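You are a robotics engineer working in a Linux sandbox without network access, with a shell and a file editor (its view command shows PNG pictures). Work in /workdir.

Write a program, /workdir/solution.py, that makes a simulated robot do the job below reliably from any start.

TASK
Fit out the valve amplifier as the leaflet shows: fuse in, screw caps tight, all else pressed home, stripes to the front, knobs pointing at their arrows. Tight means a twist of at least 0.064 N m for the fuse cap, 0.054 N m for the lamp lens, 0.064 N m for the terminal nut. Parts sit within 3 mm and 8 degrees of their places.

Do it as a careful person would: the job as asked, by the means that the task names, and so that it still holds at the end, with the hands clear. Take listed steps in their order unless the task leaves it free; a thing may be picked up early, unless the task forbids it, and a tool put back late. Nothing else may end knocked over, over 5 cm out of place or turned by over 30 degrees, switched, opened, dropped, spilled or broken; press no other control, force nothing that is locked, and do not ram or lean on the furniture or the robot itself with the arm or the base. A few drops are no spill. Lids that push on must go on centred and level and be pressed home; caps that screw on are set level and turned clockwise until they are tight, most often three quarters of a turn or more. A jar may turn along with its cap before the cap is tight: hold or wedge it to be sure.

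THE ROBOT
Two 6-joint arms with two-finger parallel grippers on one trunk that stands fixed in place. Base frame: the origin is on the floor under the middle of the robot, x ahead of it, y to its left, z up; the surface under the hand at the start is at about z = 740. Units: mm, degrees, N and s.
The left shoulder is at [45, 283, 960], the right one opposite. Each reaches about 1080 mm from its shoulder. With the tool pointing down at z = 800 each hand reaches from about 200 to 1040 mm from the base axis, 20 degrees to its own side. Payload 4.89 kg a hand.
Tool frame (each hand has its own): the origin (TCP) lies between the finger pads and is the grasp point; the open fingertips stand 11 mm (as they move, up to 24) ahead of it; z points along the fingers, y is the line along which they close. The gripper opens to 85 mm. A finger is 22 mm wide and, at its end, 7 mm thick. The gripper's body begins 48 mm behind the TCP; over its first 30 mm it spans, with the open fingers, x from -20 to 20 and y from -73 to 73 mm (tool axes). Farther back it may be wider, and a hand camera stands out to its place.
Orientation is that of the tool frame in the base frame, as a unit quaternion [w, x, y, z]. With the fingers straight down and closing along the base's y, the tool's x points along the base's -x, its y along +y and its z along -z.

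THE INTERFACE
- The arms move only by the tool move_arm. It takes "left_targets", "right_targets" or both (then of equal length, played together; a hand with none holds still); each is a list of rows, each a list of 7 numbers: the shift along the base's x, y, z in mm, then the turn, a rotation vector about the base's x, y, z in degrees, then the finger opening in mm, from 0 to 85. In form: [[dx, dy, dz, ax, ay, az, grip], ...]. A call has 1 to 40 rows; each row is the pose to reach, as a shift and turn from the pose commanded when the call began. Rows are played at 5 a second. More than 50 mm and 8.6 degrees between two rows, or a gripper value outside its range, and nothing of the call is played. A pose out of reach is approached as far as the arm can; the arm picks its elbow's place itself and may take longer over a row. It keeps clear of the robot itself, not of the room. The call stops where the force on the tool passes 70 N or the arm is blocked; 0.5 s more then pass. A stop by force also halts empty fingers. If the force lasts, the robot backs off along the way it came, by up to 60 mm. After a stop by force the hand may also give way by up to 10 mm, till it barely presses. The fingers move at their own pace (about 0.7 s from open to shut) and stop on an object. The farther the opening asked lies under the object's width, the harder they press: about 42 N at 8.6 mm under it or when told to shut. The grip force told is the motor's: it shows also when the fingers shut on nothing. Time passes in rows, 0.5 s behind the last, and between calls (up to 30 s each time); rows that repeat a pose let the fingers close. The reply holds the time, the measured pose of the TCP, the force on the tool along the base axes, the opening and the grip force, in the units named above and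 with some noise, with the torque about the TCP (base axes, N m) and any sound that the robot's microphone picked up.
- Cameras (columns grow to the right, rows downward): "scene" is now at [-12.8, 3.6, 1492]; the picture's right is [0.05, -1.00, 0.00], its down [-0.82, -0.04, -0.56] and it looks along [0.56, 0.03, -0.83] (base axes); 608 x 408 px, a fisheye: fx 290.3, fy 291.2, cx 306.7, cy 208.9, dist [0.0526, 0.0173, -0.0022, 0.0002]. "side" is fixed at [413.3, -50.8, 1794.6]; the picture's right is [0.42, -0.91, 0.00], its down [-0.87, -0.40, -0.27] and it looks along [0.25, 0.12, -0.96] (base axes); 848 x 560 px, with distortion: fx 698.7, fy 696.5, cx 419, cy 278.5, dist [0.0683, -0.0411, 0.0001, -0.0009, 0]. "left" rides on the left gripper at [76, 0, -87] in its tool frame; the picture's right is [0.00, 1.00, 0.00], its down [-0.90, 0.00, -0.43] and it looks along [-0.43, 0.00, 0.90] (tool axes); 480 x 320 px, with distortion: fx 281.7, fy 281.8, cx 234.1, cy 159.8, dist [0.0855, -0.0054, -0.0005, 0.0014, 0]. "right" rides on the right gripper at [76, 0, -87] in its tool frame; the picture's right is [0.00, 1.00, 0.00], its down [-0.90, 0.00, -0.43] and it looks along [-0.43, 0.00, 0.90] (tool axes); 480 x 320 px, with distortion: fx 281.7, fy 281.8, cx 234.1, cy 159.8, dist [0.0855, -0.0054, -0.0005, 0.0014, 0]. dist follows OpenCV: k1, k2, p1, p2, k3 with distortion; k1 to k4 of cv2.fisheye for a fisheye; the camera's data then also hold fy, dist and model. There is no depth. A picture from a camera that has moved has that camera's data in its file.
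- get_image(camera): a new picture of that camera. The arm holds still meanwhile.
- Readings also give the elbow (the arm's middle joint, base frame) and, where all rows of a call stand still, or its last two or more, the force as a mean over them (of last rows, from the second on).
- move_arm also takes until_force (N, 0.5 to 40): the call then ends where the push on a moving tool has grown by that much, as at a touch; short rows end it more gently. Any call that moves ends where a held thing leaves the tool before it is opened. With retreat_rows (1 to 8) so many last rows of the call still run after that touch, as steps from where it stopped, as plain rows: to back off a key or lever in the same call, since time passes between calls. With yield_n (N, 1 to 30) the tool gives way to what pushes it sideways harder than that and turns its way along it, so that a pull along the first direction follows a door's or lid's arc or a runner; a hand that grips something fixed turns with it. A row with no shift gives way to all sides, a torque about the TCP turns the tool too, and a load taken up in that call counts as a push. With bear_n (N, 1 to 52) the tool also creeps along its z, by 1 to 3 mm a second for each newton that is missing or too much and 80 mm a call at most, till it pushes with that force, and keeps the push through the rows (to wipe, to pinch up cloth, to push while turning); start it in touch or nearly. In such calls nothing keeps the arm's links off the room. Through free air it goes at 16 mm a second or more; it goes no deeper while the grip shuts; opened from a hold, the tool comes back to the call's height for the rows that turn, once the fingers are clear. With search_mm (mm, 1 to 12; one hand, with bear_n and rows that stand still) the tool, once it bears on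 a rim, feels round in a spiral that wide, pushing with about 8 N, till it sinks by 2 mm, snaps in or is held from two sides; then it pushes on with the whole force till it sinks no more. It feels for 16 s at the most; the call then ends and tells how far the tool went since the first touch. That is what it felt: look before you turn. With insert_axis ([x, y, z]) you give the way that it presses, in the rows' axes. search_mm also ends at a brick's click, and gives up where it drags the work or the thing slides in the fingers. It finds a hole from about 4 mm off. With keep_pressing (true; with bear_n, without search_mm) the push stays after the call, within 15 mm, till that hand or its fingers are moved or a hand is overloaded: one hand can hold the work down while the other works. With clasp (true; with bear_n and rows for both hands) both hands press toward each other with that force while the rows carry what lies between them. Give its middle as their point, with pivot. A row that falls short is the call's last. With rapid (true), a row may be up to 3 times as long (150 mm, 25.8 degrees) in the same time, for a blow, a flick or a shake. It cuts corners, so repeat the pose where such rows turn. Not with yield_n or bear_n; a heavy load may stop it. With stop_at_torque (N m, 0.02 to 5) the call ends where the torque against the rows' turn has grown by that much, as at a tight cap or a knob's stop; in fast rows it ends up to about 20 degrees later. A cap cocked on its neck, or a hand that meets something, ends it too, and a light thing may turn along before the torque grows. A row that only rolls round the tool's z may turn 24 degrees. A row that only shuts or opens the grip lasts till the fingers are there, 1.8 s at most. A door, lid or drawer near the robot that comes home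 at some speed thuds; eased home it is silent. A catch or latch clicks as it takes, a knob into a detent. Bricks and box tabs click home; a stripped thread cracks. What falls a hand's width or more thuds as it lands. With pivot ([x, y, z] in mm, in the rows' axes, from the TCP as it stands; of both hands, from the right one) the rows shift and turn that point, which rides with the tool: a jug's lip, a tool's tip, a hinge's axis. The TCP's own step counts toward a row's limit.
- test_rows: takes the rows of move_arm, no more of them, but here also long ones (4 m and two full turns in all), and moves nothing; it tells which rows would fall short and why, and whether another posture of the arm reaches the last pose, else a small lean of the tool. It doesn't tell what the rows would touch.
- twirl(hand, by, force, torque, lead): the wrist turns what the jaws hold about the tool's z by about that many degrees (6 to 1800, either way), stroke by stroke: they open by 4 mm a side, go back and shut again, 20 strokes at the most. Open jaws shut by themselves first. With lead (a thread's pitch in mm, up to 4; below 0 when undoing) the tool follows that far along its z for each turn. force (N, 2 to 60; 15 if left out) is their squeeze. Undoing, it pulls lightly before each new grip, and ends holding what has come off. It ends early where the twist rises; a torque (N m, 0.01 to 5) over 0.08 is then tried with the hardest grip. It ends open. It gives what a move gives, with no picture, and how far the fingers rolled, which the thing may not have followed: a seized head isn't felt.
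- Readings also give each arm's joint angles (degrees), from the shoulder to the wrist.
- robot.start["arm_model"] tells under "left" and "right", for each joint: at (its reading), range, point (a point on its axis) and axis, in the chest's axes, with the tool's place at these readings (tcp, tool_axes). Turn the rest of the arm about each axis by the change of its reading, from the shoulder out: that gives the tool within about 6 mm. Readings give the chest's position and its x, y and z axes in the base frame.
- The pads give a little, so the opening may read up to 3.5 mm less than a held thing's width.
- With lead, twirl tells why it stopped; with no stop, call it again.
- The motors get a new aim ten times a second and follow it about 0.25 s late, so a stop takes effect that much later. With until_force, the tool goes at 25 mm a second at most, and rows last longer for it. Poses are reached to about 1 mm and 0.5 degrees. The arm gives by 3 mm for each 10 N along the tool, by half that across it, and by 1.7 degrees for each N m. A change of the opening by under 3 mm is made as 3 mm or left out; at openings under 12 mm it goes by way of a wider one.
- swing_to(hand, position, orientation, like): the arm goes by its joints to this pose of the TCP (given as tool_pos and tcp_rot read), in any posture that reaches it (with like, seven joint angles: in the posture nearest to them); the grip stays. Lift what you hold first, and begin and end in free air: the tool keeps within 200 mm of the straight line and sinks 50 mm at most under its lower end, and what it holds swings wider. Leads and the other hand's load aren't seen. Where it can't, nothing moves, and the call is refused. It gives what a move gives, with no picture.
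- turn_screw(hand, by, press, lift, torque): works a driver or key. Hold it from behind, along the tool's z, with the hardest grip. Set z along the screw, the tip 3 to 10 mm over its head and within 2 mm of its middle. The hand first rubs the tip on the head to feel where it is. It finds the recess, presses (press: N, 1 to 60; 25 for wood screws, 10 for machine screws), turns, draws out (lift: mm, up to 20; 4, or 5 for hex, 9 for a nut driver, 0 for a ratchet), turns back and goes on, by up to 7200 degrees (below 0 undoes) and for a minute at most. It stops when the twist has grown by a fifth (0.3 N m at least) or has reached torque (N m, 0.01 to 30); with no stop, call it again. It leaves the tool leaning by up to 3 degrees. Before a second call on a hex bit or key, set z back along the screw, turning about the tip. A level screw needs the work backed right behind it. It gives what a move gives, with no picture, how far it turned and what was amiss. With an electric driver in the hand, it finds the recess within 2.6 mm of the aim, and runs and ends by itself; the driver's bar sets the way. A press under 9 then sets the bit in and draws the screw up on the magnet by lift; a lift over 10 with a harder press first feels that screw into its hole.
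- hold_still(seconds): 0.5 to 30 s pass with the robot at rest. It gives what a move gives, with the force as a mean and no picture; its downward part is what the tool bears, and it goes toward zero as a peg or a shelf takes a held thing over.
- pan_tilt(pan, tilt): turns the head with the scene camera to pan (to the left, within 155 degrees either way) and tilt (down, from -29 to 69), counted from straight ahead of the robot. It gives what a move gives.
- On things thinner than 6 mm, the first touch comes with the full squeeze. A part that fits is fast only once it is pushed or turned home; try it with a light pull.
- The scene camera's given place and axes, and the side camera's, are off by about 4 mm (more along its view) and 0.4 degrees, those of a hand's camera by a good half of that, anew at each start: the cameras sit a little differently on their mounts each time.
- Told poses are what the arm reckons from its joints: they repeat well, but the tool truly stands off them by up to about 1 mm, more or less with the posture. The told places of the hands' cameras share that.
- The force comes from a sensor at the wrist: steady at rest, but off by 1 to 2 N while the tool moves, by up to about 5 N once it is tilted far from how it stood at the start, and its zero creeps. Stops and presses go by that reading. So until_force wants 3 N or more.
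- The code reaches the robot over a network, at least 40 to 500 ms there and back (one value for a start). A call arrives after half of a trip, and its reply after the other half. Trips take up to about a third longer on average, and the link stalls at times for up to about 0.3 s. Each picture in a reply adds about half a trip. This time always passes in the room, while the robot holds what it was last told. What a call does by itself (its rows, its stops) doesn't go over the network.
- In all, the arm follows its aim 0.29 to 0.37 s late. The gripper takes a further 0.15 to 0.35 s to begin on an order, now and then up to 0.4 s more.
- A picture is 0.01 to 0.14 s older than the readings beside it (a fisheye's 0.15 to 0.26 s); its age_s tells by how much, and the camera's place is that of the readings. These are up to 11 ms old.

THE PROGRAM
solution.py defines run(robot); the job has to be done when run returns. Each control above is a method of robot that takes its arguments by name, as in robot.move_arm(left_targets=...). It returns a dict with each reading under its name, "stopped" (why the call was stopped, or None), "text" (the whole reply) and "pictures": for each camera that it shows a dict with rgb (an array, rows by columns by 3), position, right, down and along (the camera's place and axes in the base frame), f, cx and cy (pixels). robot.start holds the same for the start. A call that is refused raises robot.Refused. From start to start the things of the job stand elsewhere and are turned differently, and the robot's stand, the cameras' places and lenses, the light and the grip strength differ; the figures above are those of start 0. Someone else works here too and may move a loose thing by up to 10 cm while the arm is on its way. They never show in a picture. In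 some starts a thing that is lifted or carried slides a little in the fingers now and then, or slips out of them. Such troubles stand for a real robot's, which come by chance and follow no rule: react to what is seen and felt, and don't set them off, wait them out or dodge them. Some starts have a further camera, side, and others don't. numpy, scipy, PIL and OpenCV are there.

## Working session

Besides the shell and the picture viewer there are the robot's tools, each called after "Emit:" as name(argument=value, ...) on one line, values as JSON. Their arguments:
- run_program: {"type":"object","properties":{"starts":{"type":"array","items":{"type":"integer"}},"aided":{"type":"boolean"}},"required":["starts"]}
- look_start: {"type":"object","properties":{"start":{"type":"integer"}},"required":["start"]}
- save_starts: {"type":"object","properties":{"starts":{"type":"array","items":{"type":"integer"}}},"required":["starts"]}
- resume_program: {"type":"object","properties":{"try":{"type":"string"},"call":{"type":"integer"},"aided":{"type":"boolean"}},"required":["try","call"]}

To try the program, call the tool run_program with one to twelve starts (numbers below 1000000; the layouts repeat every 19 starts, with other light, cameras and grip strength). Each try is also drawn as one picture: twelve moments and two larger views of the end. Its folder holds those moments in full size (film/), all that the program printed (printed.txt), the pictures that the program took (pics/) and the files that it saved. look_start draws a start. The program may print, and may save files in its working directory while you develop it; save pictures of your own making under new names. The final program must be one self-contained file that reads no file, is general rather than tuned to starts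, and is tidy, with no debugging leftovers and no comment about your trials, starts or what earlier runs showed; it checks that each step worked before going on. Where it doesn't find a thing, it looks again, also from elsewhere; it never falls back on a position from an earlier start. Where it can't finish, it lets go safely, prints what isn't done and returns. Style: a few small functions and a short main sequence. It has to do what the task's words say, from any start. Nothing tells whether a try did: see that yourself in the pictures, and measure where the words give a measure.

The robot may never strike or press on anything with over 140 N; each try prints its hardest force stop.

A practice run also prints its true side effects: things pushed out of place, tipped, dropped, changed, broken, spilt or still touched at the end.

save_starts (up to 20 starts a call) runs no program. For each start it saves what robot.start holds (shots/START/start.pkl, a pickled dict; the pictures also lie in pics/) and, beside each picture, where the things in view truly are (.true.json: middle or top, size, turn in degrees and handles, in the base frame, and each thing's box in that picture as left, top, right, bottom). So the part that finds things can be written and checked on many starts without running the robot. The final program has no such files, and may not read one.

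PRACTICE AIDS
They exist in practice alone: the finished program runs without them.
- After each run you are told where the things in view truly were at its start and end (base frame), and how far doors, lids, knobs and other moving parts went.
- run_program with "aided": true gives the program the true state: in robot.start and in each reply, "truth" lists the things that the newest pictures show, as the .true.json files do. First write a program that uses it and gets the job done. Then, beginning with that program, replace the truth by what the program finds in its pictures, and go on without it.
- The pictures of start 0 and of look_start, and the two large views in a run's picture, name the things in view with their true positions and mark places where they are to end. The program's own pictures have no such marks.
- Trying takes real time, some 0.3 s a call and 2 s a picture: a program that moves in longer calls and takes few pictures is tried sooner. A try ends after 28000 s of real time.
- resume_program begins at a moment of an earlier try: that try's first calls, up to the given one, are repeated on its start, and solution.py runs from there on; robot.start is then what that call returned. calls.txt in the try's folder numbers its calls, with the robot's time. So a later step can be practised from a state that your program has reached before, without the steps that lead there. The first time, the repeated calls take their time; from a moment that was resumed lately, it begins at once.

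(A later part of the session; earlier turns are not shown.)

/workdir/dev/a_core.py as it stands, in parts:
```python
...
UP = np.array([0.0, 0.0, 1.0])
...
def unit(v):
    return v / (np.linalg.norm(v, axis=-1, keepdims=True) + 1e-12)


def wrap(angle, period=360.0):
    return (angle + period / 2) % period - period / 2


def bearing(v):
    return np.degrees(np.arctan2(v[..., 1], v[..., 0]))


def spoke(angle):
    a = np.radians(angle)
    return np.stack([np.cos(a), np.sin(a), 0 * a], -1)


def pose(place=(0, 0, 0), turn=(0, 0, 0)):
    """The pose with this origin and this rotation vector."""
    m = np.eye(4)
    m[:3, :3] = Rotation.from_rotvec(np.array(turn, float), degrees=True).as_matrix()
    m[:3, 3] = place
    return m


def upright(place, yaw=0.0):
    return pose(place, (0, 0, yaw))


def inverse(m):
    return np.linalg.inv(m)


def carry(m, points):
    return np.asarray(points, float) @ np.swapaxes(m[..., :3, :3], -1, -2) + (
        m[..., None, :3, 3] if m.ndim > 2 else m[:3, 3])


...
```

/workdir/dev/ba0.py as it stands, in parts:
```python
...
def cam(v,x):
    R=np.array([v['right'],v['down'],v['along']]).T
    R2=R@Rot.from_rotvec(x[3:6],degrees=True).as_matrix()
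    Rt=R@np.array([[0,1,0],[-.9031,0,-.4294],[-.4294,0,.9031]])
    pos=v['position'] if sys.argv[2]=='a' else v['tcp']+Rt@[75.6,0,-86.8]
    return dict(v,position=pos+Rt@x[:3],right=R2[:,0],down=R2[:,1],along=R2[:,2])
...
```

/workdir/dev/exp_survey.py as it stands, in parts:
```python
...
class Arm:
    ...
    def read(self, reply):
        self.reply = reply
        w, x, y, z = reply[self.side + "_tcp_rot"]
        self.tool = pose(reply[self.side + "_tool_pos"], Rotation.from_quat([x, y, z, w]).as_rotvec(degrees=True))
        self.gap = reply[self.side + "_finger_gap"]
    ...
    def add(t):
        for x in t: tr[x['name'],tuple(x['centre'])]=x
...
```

View /workdir/pics/a.png

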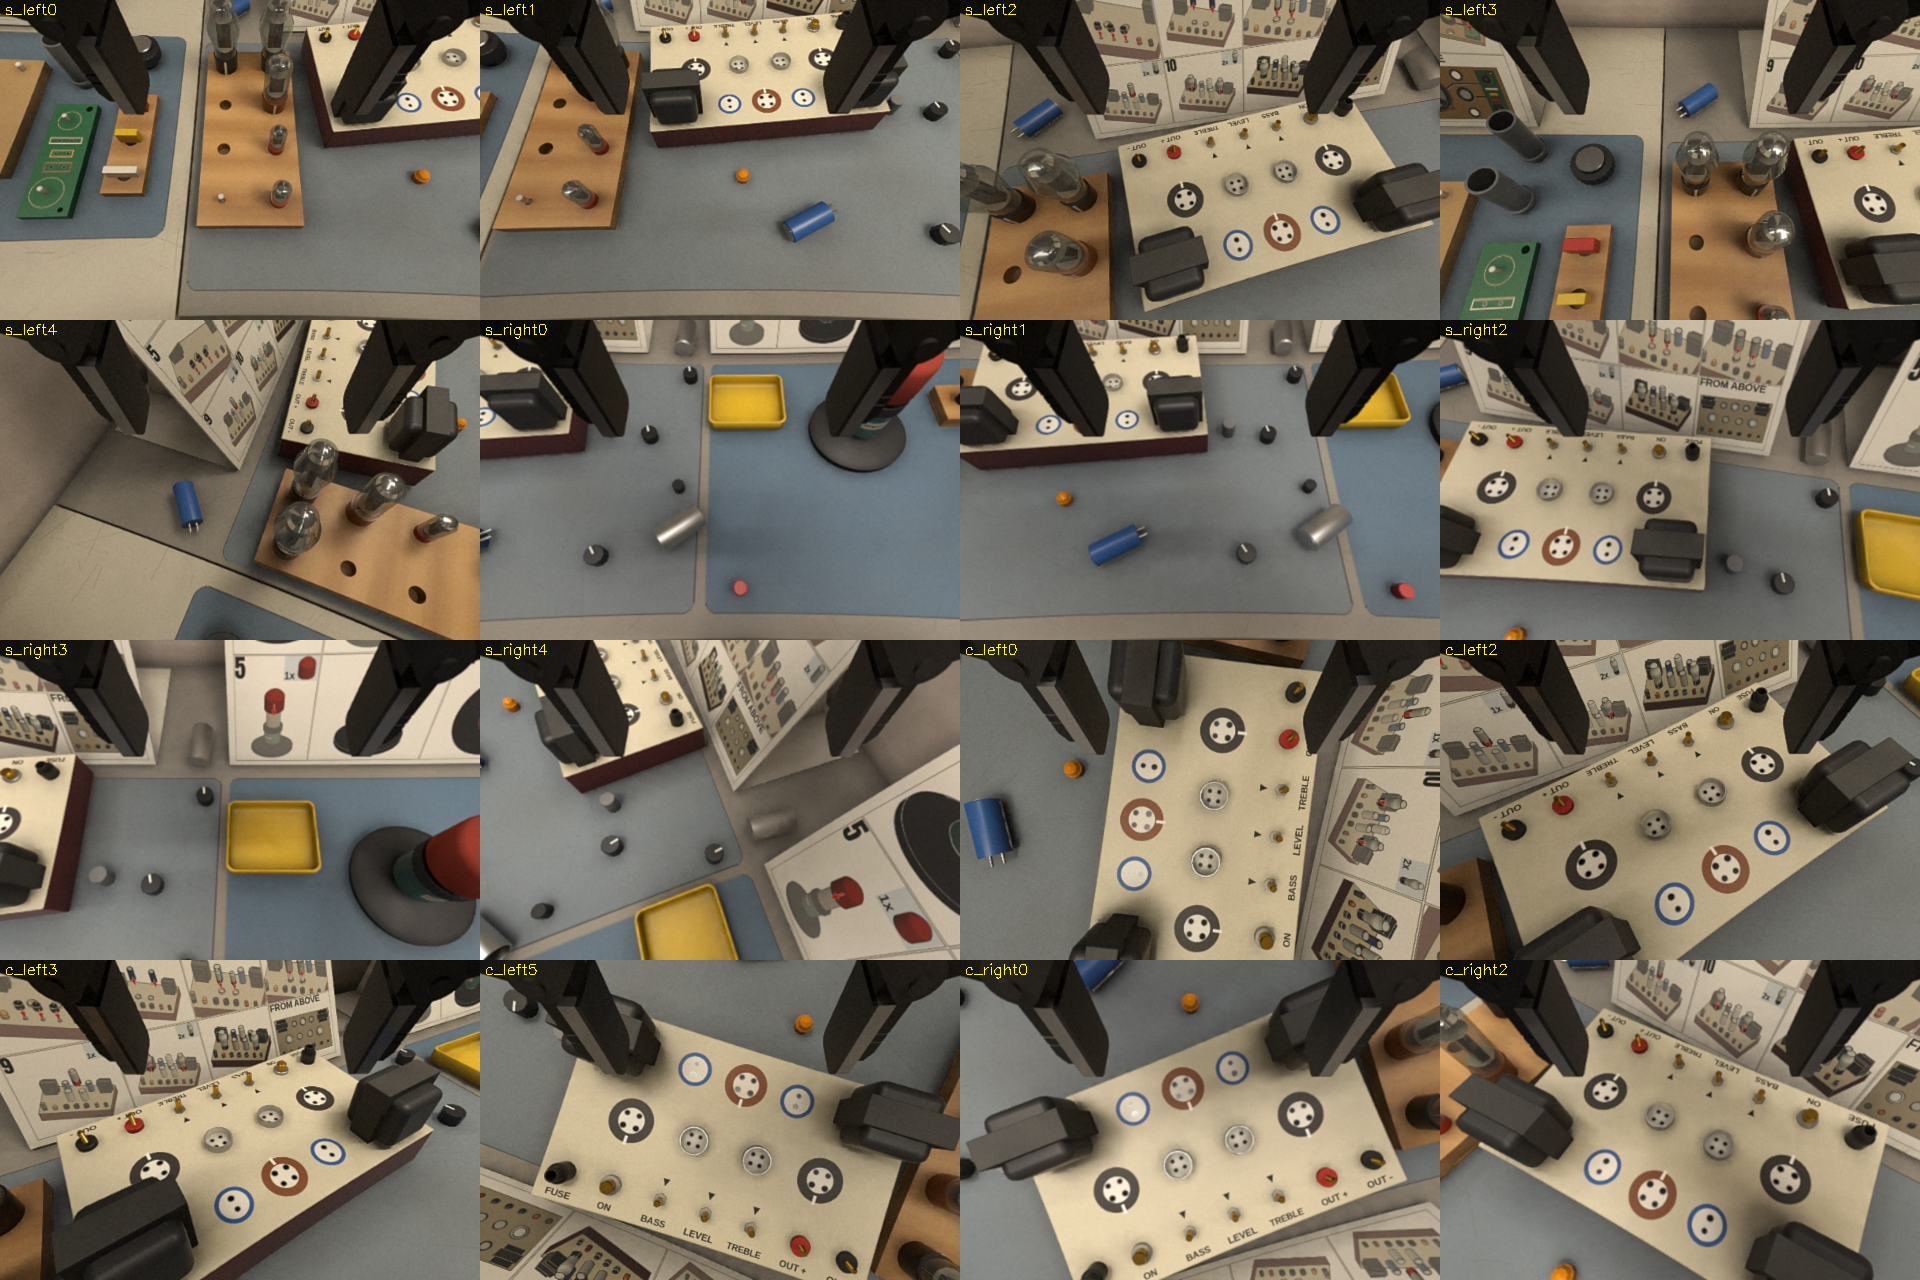

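```bash
cd /workdir
cat > dev/b_solid.py <<'E'


# ---------------------------------------------------------------- solids and outlines

@dataclass
class Solid:
    """A box, or a cylinder round its z, given by its middle's pose and half its sizes."""
    at: np.ndarray
    half: np.ndarray
    round: bool = False

    def moved(self, by):
        return Solid(by @ self.at, self.half, self.round)

    def distance(self, points):
        q = np.abs((points - self.at[:3, 3]) @ self.at[:3, :3])
        if self.round:
            q = np.stack([np.hypot(q[..., 0], q[..., 1]), q[..., 2]], -1) - self.half[1:]
        else:
            q = q - self.half
        return np.linalg.norm(np.maximum(q, 0), axis=-1) + np.minimum(q.max(-1), 0)

    def corners(self, margin=0.0):
        if self.round:
            local = np.vstack([spoke(np.arange(0, 360, 20)) + UP * z for z in (-1, 1)])
        else:
            local = np.array(list(product((-1, 0, 1), repeat=3)))
        return carry(self.at, local * (self.half + margin))


def box(low, high):
    return Solid(pose(np.add(low, high) / 2), np.abs(np.subtract(high, low)) / 2)


def drum(radius, bottom, top, x=0.0, y=0.0):
    return Solid(pose((x, y, (bottom + top) / 2)), np.array([radius, radius, (top - bottom) / 2]), True)


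def clearance(solids, points, radii=0.0, enough=40.0):
    """How far each sphere stays from the nearest solid, counted up to enough."""
    room = np.full(points.shape[:-1], float(enough))
    flat = points.reshape(-1, 3)
    bounds = box(flat.min(0), flat.max(0))
    for solid in solids:
        if bounds.distance(solid.at[:3, 3]) < np.linalg.norm(solid.half) + np.max(radii) + enough:
            room = np.minimum(room, solid.distance(points) - radii)
    return room


def arc(centre, radius, angles, shade=0):
    """Outline rows: point, direction, and whether the right side is brighter (1) or darker (-1)."""
    angles = np.asarray(angles, float)
    return np.c_[centre + radius * spoke(angles), spoke(angles + 90), np.full(len(angles), shade)]


def line(start, end, count, shade=0):
    way = np.subtract(end, start)
    share = (np.arange(count)[:, None] + 0.5) / count
    return np.c_[start + share * way, np.tile([*unit(way), shade], (count, 1))]


def polygon(corners, spacing, shade=0):
    ends = zip(corners, np.roll(corners, -1, 0))
    return np.vstack([line(a, b, int(np.linalg.norm(b - a) / spacing) + 1, shade) for a, b in ends])


def drum_outline(radius, bottom, top, eye):
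    """The rims and flanks of a cylinder that show from eye, in the cylinder's frame."""
    toward = bearing(eye)
    seen = np.degrees(np.arccos(min(1.0, radius / max(np.hypot(*eye[:2]), 1e-6))))
    angles = np.arange(0, 360, 12) + 6.0
    rims = [arc(UP * z, radius, angles if faces else angles[np.abs(wrap(angles - toward)) < seen - 8])
            for z, faces in ((bottom, eye[2] < bottom), (top, eye[2] > top))]
    shown = (top - bottom) * np.hypot(*unit(eye)[:2])
    feet = [radius * spoke(toward + side * seen) for side in (-1, 1) if seen > 10 and shown > 3]
    return np.vstack(rims + [line(f + UP * bottom, f + UP * top, int(min(shown / 1.6, 18))) for f in feet])


# ---------------------------------------------------------------- seeing

MOUNT = pose((75.6, 0, -86.8), (0, -25.43, 0)) @ pose(turn=(0, 0, 90))
SHIFTS, TURNS = np.eye(6)[:3], np.eye(6)[3:]
SLIDING = np.array([SHIFTS[0], SHIFTS[1], TURNS[2]])


def fingertip(gap):
    """How far the fingertips stand ahead of the TCP."""
    return np.sqrt(57.5 ** 2 - (gap / 2 - 5.7) ** 2) - 33.3


def finger_solids(gap):
    tip = fingertip(gap)
    return [box((-11, s * (gap / 2 + inner), tip - back), (11, s * (gap / 2 + outer), tip - front))
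            for s in (-1, 1) for inner, outer, front, back in FINGER]


FINGER = [(0, 8, 0, 20), (0, 15, 10, 45), (4, 32, 36, 75), (4, 52, 55, 110)]


class View:
    """A hand camera's picture, freed of lens distortion, and where it was taken from."""

    def __init__(self, picture, arm):
        self.arm, self.gap = arm, arm.gap
        axes = np.array([picture["right"], picture["down"], picture["along"]]).T
        self.tool = pose(arm.tool[:3, 3], Rotation.from_matrix(axes @ MOUNT[:3, :3].T).as_rotvec(degrees=True))
        self.lens = np.array([[picture["f"], 0, picture["cx"]], [0, picture["fy"], picture["cy"]], [0, 0, 1]])
        height, width = picture["rgb"].shape[:2]
        u, v = cv2.initUndistortRectifyMap(self.lens, np.array(picture["dist"], float), None, self.lens,
                                           (width, height), cv2.CV_32FC1)
        rgb = picture["rgb"].astype(np.float32)
        self.rgb = cv2.GaussianBlur(cv2.remap(rgb, u, v, cv2.INTER_CUBIC, borderMode=cv2.BORDER_REPLICATE), (0, 0), 0.5)
        self.grain = 1.0 + 2 * np.median(np.linalg.norm(np.diff(self.rgb, axis=1), axis=-1))
        self.frame = (u > 2) & (u < width - 3) & (v > 2) & (v < height - 3)
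        self.frame &= ~self.cover([s.moved(self.tool) for s in finger_solids(self.gap)], 1.5)

    @property
    def camera(self):
        return self.tool @ self.arm.mount

    @property
    def eye(self):
        return self.camera[:3, 3]

    def project(self, points, mount=None):
        camera = self.camera if mount is None else self.tool @ mount
        local = (points - camera[:3, 3]) @ camera[:3, :3]
        return local[..., :2] / np.maximum(local[..., 2:], 3) * self.lens.diagonal()[:2] + self.lens[:2, 2]

    def sample(self, uv):
        """Colours at pixel places, which come as rows by columns by 2."""
        return cv2.remap(self.rgb, uv.astype(np.float32), None, cv2.INTER_CUBIC, borderMode=cv2.BORDER_REPLICATE)

    def cover(self, solids, margin=0.0):
        """The pixels that these solids fill."""
        mask = np.zeros(self.rgb.shape[:2], np.uint8)
        for solid in solids:
            hull = cv2.convexHull(self.project(solid.corners(margin)).round().astype(np.int32))
            cv2.fillConvexPoly(mask, hull, 1)
        return mask > 0

    def shows(self, points, hidden=None):
        u, v = np.moveaxis(self.project(points).round().astype(int), -1, 0)
        height, width = self.frame.shape
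        clear = self.frame if hidden is None else self.frame & ~hidden
        return (u >= 0) & (u < width) & (v >= 0) & (v < height) & clear[v % height, u % width]

    def in_front(self, solids, point):
        """The pixels filled by those solids that may hide something at point."""
        ray = point + np.linspace(0, 1, 40)[:, None] ** 2 * (self.eye - point)
        return self.cover([s for s in solids if np.argmin(s.distance(ray)) > 0], 1.5)


class Trace:
    """How much of an edge a view shows beside each point of an outline."""
    STEP = 0.5

    def __init__(self, view, rows, place, reach, hidden):
        points = carry(place, rows[:, :3])
        shown = view.shows(points, hidden)
        self.view, self.local, self.points = view, rows[shown, :3], points[shown]
        if not len(self.points):
            return
        self.uv = view.project(self.points)
        along = unit(view.project(self.points + 0.1 * rows[shown, 3:6] @ place[:3, :3].T) - self.uv)
        self.normal = along[:, ::-1] * [-1, 1]
        count = int(reach * view.lens[0, 0] / np.linalg.norm(view.eye - self.points.mean(0)) / self.STEP) + 4
        self.offsets = np.arange(-count, count + 1) * self.STEP
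        across = np.arange(-count - 1, count + 2)[None, :, None] * self.STEP * self.normal[:, None]
        colour = sum(view.sample((self.uv + side * along)[:, None] + across) for side in (-1, 0, 1)) / 3
        change = colour[:, 2:] - colour[:, :-2]
        shade = rows[shown, 6:]
        self.change = np.linalg.norm(change, axis=-1) * (shade * change.sum(-1) >= 0)
        self.strength = self.change / (self.change + 2 * view.grain)

    def nearest(self, within):
        """Offset and strength of the best edge within so many pixels of each point."""
        left, mid, right = self.change[:, :-2], self.change[:, 1:-1], self.change[:, 2:]
        offset = self.offsets[1:-1] + self.STEP * (left - right) / np.minimum(2 * (left - 2 * mid + right), -1e-6)
        strength = self.strength[:, 1:-1] * (mid >= left) * (mid > right)
        merit = strength * np.exp(-0.5 * (offset / within) ** 2)
        best = np.arange(len(mid)), merit.argmax(1)
        return np.where(merit[best] > 0.02, offset[best], 0), np.where(merit[best] > 0.02, strength[best], 0)

    def rates(self, place, moves):
        """Pixels by which each point crosses its edge for one unit of each move of the thing."""
        moved = [carry(nudged(place, 0.1 * move), self.local) for move in moves]
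        return np.stack([((self.view.project(m) - self.uv) * self.normal).sum(1) * 10 for m in moved], 1)


def nudged(place, twist):
    """The pose after a shift and a turn about its own origin, both in base axes."""
    m = pose(turn=twist[3:]) @ place
    m[:3, 3] = place[:3, 3] + twist[:3]
    return m


def trace(views, outline, place, reach, hidden):
    traces = [Trace(v, outline(carry(inverse(place), v.eye)), place, reach, h) for v, h in zip(views, hidden)]
    return [t for t in traces if len(t.points) >= 6]


def fit(views, outline, place, moves, reach, solids=()):
    """Slide an outline onto the edges in the views, by up to reach units of each move.

    Returns the pose, the mean edge strength along the outline (0 to 1) and the number of points seen.
    """
    hidden = [v.in_front(solids, place[:3, 3]) for v in views]
    lever = np.linalg.norm(outline(np.array([0, 100.0, 200]))[:, :3], axis=1).max()
    unit_size = np.linalg.norm(moves[:, :3], axis=1) + np.radians(np.linalg.norm(moves[:, 3:], axis=1)) * lever
    tries = np.random.default_rng(0).uniform(-1, 1, (60 * 3 ** min(len(moves), 4), len(moves)))
    for span in [s for s in (reach, reach / 3) if s > 1] + [0, 0, 0]:
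        traces = trace(views, outline, place, 1.3 * span * np.linalg.norm(unit_size), hidden)
        if not traces:
            return place, 0.0, 0
        step = search_step(traces, place, moves, tries * span) if span else polish_step(traces, place, moves)
        place = nudged(place, step @ moves)
    found = [t.nearest(1.0) for t in trace(views, outline, place, 0, hidden)] or [([], [])]
    offset, strength = np.concatenate(found, 1)
    return place, np.sum(strength * np.exp(-(offset / 0.9) ** 2)) / max(len(offset), 1), len(offset)


def search_step(traces, place, moves, steps):
    total = np.zeros(len(steps))
    for t in traces:
        index = (t.rates(place, moves) @ steps.T - t.offsets[0]) / t.STEP + 0.5
        ridge = t.strength - 0.7 * cv2.blur(t.strength, (13, 1))
        total += np.take_along_axis(ridge, index.astype(int).clip(0, len(t.offsets) - 1), 1).sum(0)
    return steps[total.argmax()]


def polish_step(traces, place, moves):
    rates = np.vstack([t.rates(place, moves) for t in traces])
    offset, strength = np.concatenate([t.nearest(1.2) for t in traces], 1)
    step = np.zeros(len(moves))
    for _ in range(4):
        weighted = rates.T * strength ** 2 / (1 + ((offset - rates @ step) / 0.5) ** 2)
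        step = np.linalg.solve(weighted @ rates + 0.03 * np.eye(len(moves)), weighted @ offset)
    return step


def top_view(view, grid, hidden=None):
    """The colours that a view shows at a grid of points, and where it shows them."""
    return view.sample(view.project(grid)), view.shows(grid, hidden)


def level_grid(low, high, z, pitch):
    x, y = np.meshgrid(np.arange(low[0], high[0], pitch), np.arange(low[1], high[1], pitch), indexing="ij")
    return np.stack([x, y, np.full_like(x, z)], -1)
E
cat > dev/c_things.py <<'E'


# ---------------------------------------------------------------- the chassis and the rack

DECK = 50.0
SHELF = 20.0
CIRCLE = np.arange(7.5, 360, 15)
RINGS = [(-88, -3, 20), (88, -3, 20), (0, 58, 19), (-48, 58, 15), (48, 58, 15)]


def rectangle(x, y, z):
    return np.array([(x, -y, z), (x, y, z), (-x, y, z), (-x, -y, z)], float)


DECK_RINGS = np.vstack([arc((x, y, DECK), r, CIRCLE, shade) for x, y, outer in RINGS
                        for r, shade in ((outer, 1), (11.6, -1))])
DECK_MARKS = np.vstack([DECK_RINGS, polygon(rectangle(149.5, 89.5, DECK), 12, -1)])
E
cat > dev/dv.py <<'E'
import sys,pickle,json,glob,os,types
import numpy as np, cv2
np.set_printoptions(precision=2,suppress=True,linewidth=170)
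def load(*parts):
    src=''.join(open(f'/workdir/dev/{p}.py').read() for p in parts)
    m=types.ModuleType('sol'); sys.modules['sol']=m; exec(compile(src,'sol','exec'),m.__dict__); return m
def truth(s):
    th={}
    for f in sorted(glob.glob(f'/workdir/shots/{s%19}/pics/*.true.json')):
        for t in json.load(open(f))['things']: th[(t['name'],tuple(t['centre']))]=t
    return list(th.values())
def views(S,pat,arms):
    out=[]
    for f in sorted(glob.glob(pat)):
        p=pickle.load(open(f,'rb')); side=p.get('side','right')
        a=arms.setdefault(side,types.SimpleNamespace(mount=S.MOUNT.copy(),side=side))
        a.tool=p['tool'] if 'tool' in p else S.pose(p['tcp'] if 'tcp' in p else p['position']-np.array([p['right'],p['down'],p['along']]).T@S.MOUNT[:3,:3].T@S.MOUNT[:3,3]); a.gap=p.get('gap',85)
        v=S.View(p,a); v.name=os.path.basename(f)[:-4]; out.append(v)
    return out
def draw(S,v,rows_places,sc=2,solids=(),crop=None):
    im=v.rgb[...,::-1].clip(0,255).astype(np.uint8).copy(); im[~v.frame]=im[~v.frame]//2+[0,0,50]
    im=cv2.resize(im,None,fx=sc,fy=sc,interpolation=cv2.INTER_CUBIC)
    for s in solids:
        cv2.polylines(im,[cv2.convexHull(((v.project(s.corners())+.5)*sc-.5).round().astype(np.int32))],True,(255,255,0),1)
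    for o,pl in rows_places:
        r=o(S.carry(S.inverse(pl),v.eye)) if callable(o) else o
        for u in (v.project(S.carry(pl,r[:,:3]))+.5)*sc-.5:
            if abs(u).max()<1e4: cv2.circle(im,tuple((u*8).round().astype(int)),6,(0,255,0),-1,cv2.LINE_AA,3)
    if crop is not None:
        c=((v.project(np.array(crop[0],float))+.5)*sc); im=cv2.getRectSubPix(im,(crop[1],crop[1]),tuple(c.round()))
    im=np.ascontiguousarray(im[::-1,::-1]); cv2.putText(im,getattr(v,'name',''),(3,12),0,.45,(0,255,255)); return im
def mont(ims,cols,out='/workdir/pics/a.png'):
    H=max(i.shape[0] for i in ims);W=max(i.shape[1] for i in ims)
    ims=[np.pad(i,((0,H-i.shape[0]),(0,W-i.shape[1]),(0,0))) for i in ims]
    while len(ims)%cols: ims.append(np.zeros_like(ims[0]))
    cv2.imwrite(out,np.vstack([np.hstack(ims[i:i+cols]) for i in range(0,len(ims),cols)]))
E
cat > dev/t1.py <<'E'
from dv import *
S=load('a_core','b_solid','c_things')
import time
def calibrate(vs,place,deck_sig=1.0):
    arm=vs[0].arm; start=place
    for it in range(3):
        tr=S.trace(vs,lambda e:S.DECK_RINGS,place,3 if it==0 else 1,[None]*9)
        found=[t.nearest(4 if it==0 else 1.2) for t in tr]
        def res(x):
            m=S.MOUNT@S.pose(x[:3],x[3:6]); pl=S.nudged(start,np.r_[x[6:9],0,0,x[9]])
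            e=[(((t.view.project(S.carry(pl,t.local),m)-t.uv)*t.normal).sum(1)-o)*s for t,(o,s) in zip(tr,found)]
            e=np.concatenate(e); e=e/np.sqrt(1+abs(e)/.3)
            return np.r_[e,x[:3]/2.5*.5,x[3:6]/.3*.5,x[8]/deck_sig*.5]
        r=S.least_squares(res,np.zeros(10)); x=r.x
        arm.mount=S.MOUNT@S.pose(x[:3],x[3:6]); place=S.nudged(start,np.r_[x[6:9],0,0,x[9]])
    return place,x,np.median(abs(r.fun))
if __name__=='__main__':
  for s in [0,1,2,3,8,10,14,15,16,17,18]:
    ch=[t for t in truth(s) if 'chassis' in t['name']][0]; arms={}
    for side in('left','right'):
        vs=views(S,f'/workdir/runs/008_start{s}/c_{side}*.pkl',arms)
        pl=S.upright([*ch['centre'][:2],740],ch['yaw']); t=time.time()
        pl,q,n=S.fit(vs,lambda e:S.DECK_MARKS,pl,S.SLIDING*[[1],[1],[.4]],6)
        pl,x,md=calibrate(vs,pl)
        per=[S.fit([v],lambda e:S.DECK_RINGS,pl,S.SLIDING*[[1],[1],[.4]],0) for v in vs]
        print(s,side[0],x[:6],pl[:3,3]-[*ch['centre'][:2],740],round(S.wrap(S.bearing(pl[:3,0])-ch['yaw']),2),round(md,3),'max dev',max(np.linalg.norm((p[0]-pl)[:3,3]) for p in per).round(2),round(min(p[1] for p in per),2),round(vs[0].grain,1),round(time.time()-t,1))
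E
cd dev; python3 t1.py
```

```text
0 l [-0.95 -0.91 -2.2  -0.31  0.38  0.04] [-4.1  -3.45  0.21] -0.46 0.135 max dev 1.72 0.13 6.1 0.2
0 r [ 0.55  0.77  4.57 -0.07  0.23 -0.25] [-0.22 -0.44  0.33] -0.04 0.134 max dev 0.26 0.83 3.5 0.3
1 l [-2.16  1.15 -0.24 -0.17  0.03  0.14] [-0.76  0.29  0.38] -0.24 0.115 max dev 0.18 0.81 5.0 0.3
1 r [-0.92  2.63  1.29  0.03 -0.05  0.27] [ 0.44  0.35 -0.02] -0.32 0.102 max dev 0.45 0.89 3.6 0.2
2 l [ 0.67 -0.82 -6.81 -0.33 -0.11 -0.04] [-0.54 -0.21  0.08] -0.09 0.067 max dev 0.11 0.88 6.1 0.2
2 r [-1.74 -0.76  2.44 -0.23 -0.04  0.2 ] [ 0.31 -0.17 -0.9 ] -0.41 0.097 max dev 0.28 0.88 4.4 0.2
3 l [0.84 0.99 2.47 0.18 0.11 0.11] [ 0.05 -0.94  0.81] -0.11 0.104 max dev 0.26 0.85 6.0 0.2
3 r [-0.82 -1.39 -1.91 -0.09  0.28  0.39] [ 0.21 -0.81 -0.87] -0.01 0.162 max dev 0.18 0.78 4.1 0.2
8 l [ 1.11  0.17  0.72 -0.17 -0.1   0.03] [-0.18  0.14  0.27] -0.29 0.114 max dev 0.3 0.85 4.6 0.2
8 r [-1.25 -2.01  5.59 -0.45  0.32 -0.23] [-2.3  -2.13 -1.21] 0.21 0.155 max dev 4.4 0.15 4.5 0.3
10 l [-1.47  1.61  0.45  0.01 -0.01  0.06] [ 0.28 -0.12  0.44] -0.12 0.064 max dev 0.16 0.89 4.7 0.2
10 r [-0.76  1.18 -2.25 -0.11  0.07 -0.07] [ 0.32 -1.21 -0.35] -0.09 0.096 max dev 0.22 0.88 3.7 0.2
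14 l [ 1.16  1.34  1.17  0.23 -0.23  0.33] [-0.4   0.1   0.62] -0.06 0.158 max dev 0.24 0.76 4.6 0.2
14 r [-0.26 -0.67 -1.92 -0.01 -0.15  0.37] [-0.3   0.09  0.04] 0.12 0.142 max dev 0.41 0.78 3.1 0.2
15 l [ 0.35 -1.76 -3.29  0.08  0.11  0.33] [-0.13 -0.13  0.08] -0.53 0.137 max dev 0.33 0.81 4.2 0.2
15 r [-1.85 -0.38 -5.23  0.03  0.03 -0.12] [ 0.03 -0.38  0.36] -0.22 0.143 max dev 0.43 0.8 5.7 0.3
16 l [ 0.29 -0.93 -2.06 -0.13  0.12  0.02] [ 0.02 -0.56  0.4 ] -0.29 0.095 max dev 0.58 0.84 5.4 0.2
16 r [ 0.72  0.63 -0.38 -0.05  0.15 -0.12] [-0.46  0.19 -0.87] -0.24 0.114 max dev 0.21 0.79 4.4 0.2
17 l [-0.21 -0.38 -3.22 -0.14  0.25 -0.27] [ 0.75  0.31 -0.24] 0.28 0.109 max dev 0.27 0.88 5.1 0.2
17 r [-0.01  0.11 -0.23 -0.35  0.31 -0.43] [-0.18  0.02  0.67] 0.46 0.11 max dev 0.25 0.85 5.0 0.2
18 l [-1.12 -0.52  4.56 -0.09  0.02  0.03] [-0.59  0.98 -0.03] 0.04 0.139 max dev 0.46 0.82 3.6 0.2
18 r [-0.37  1.75  0.56  0.02  0.16  0.01] [-0.09 -0.1   0.22] -0.2 0.104 max dev 0.56 0.84 6.0 0.2
```

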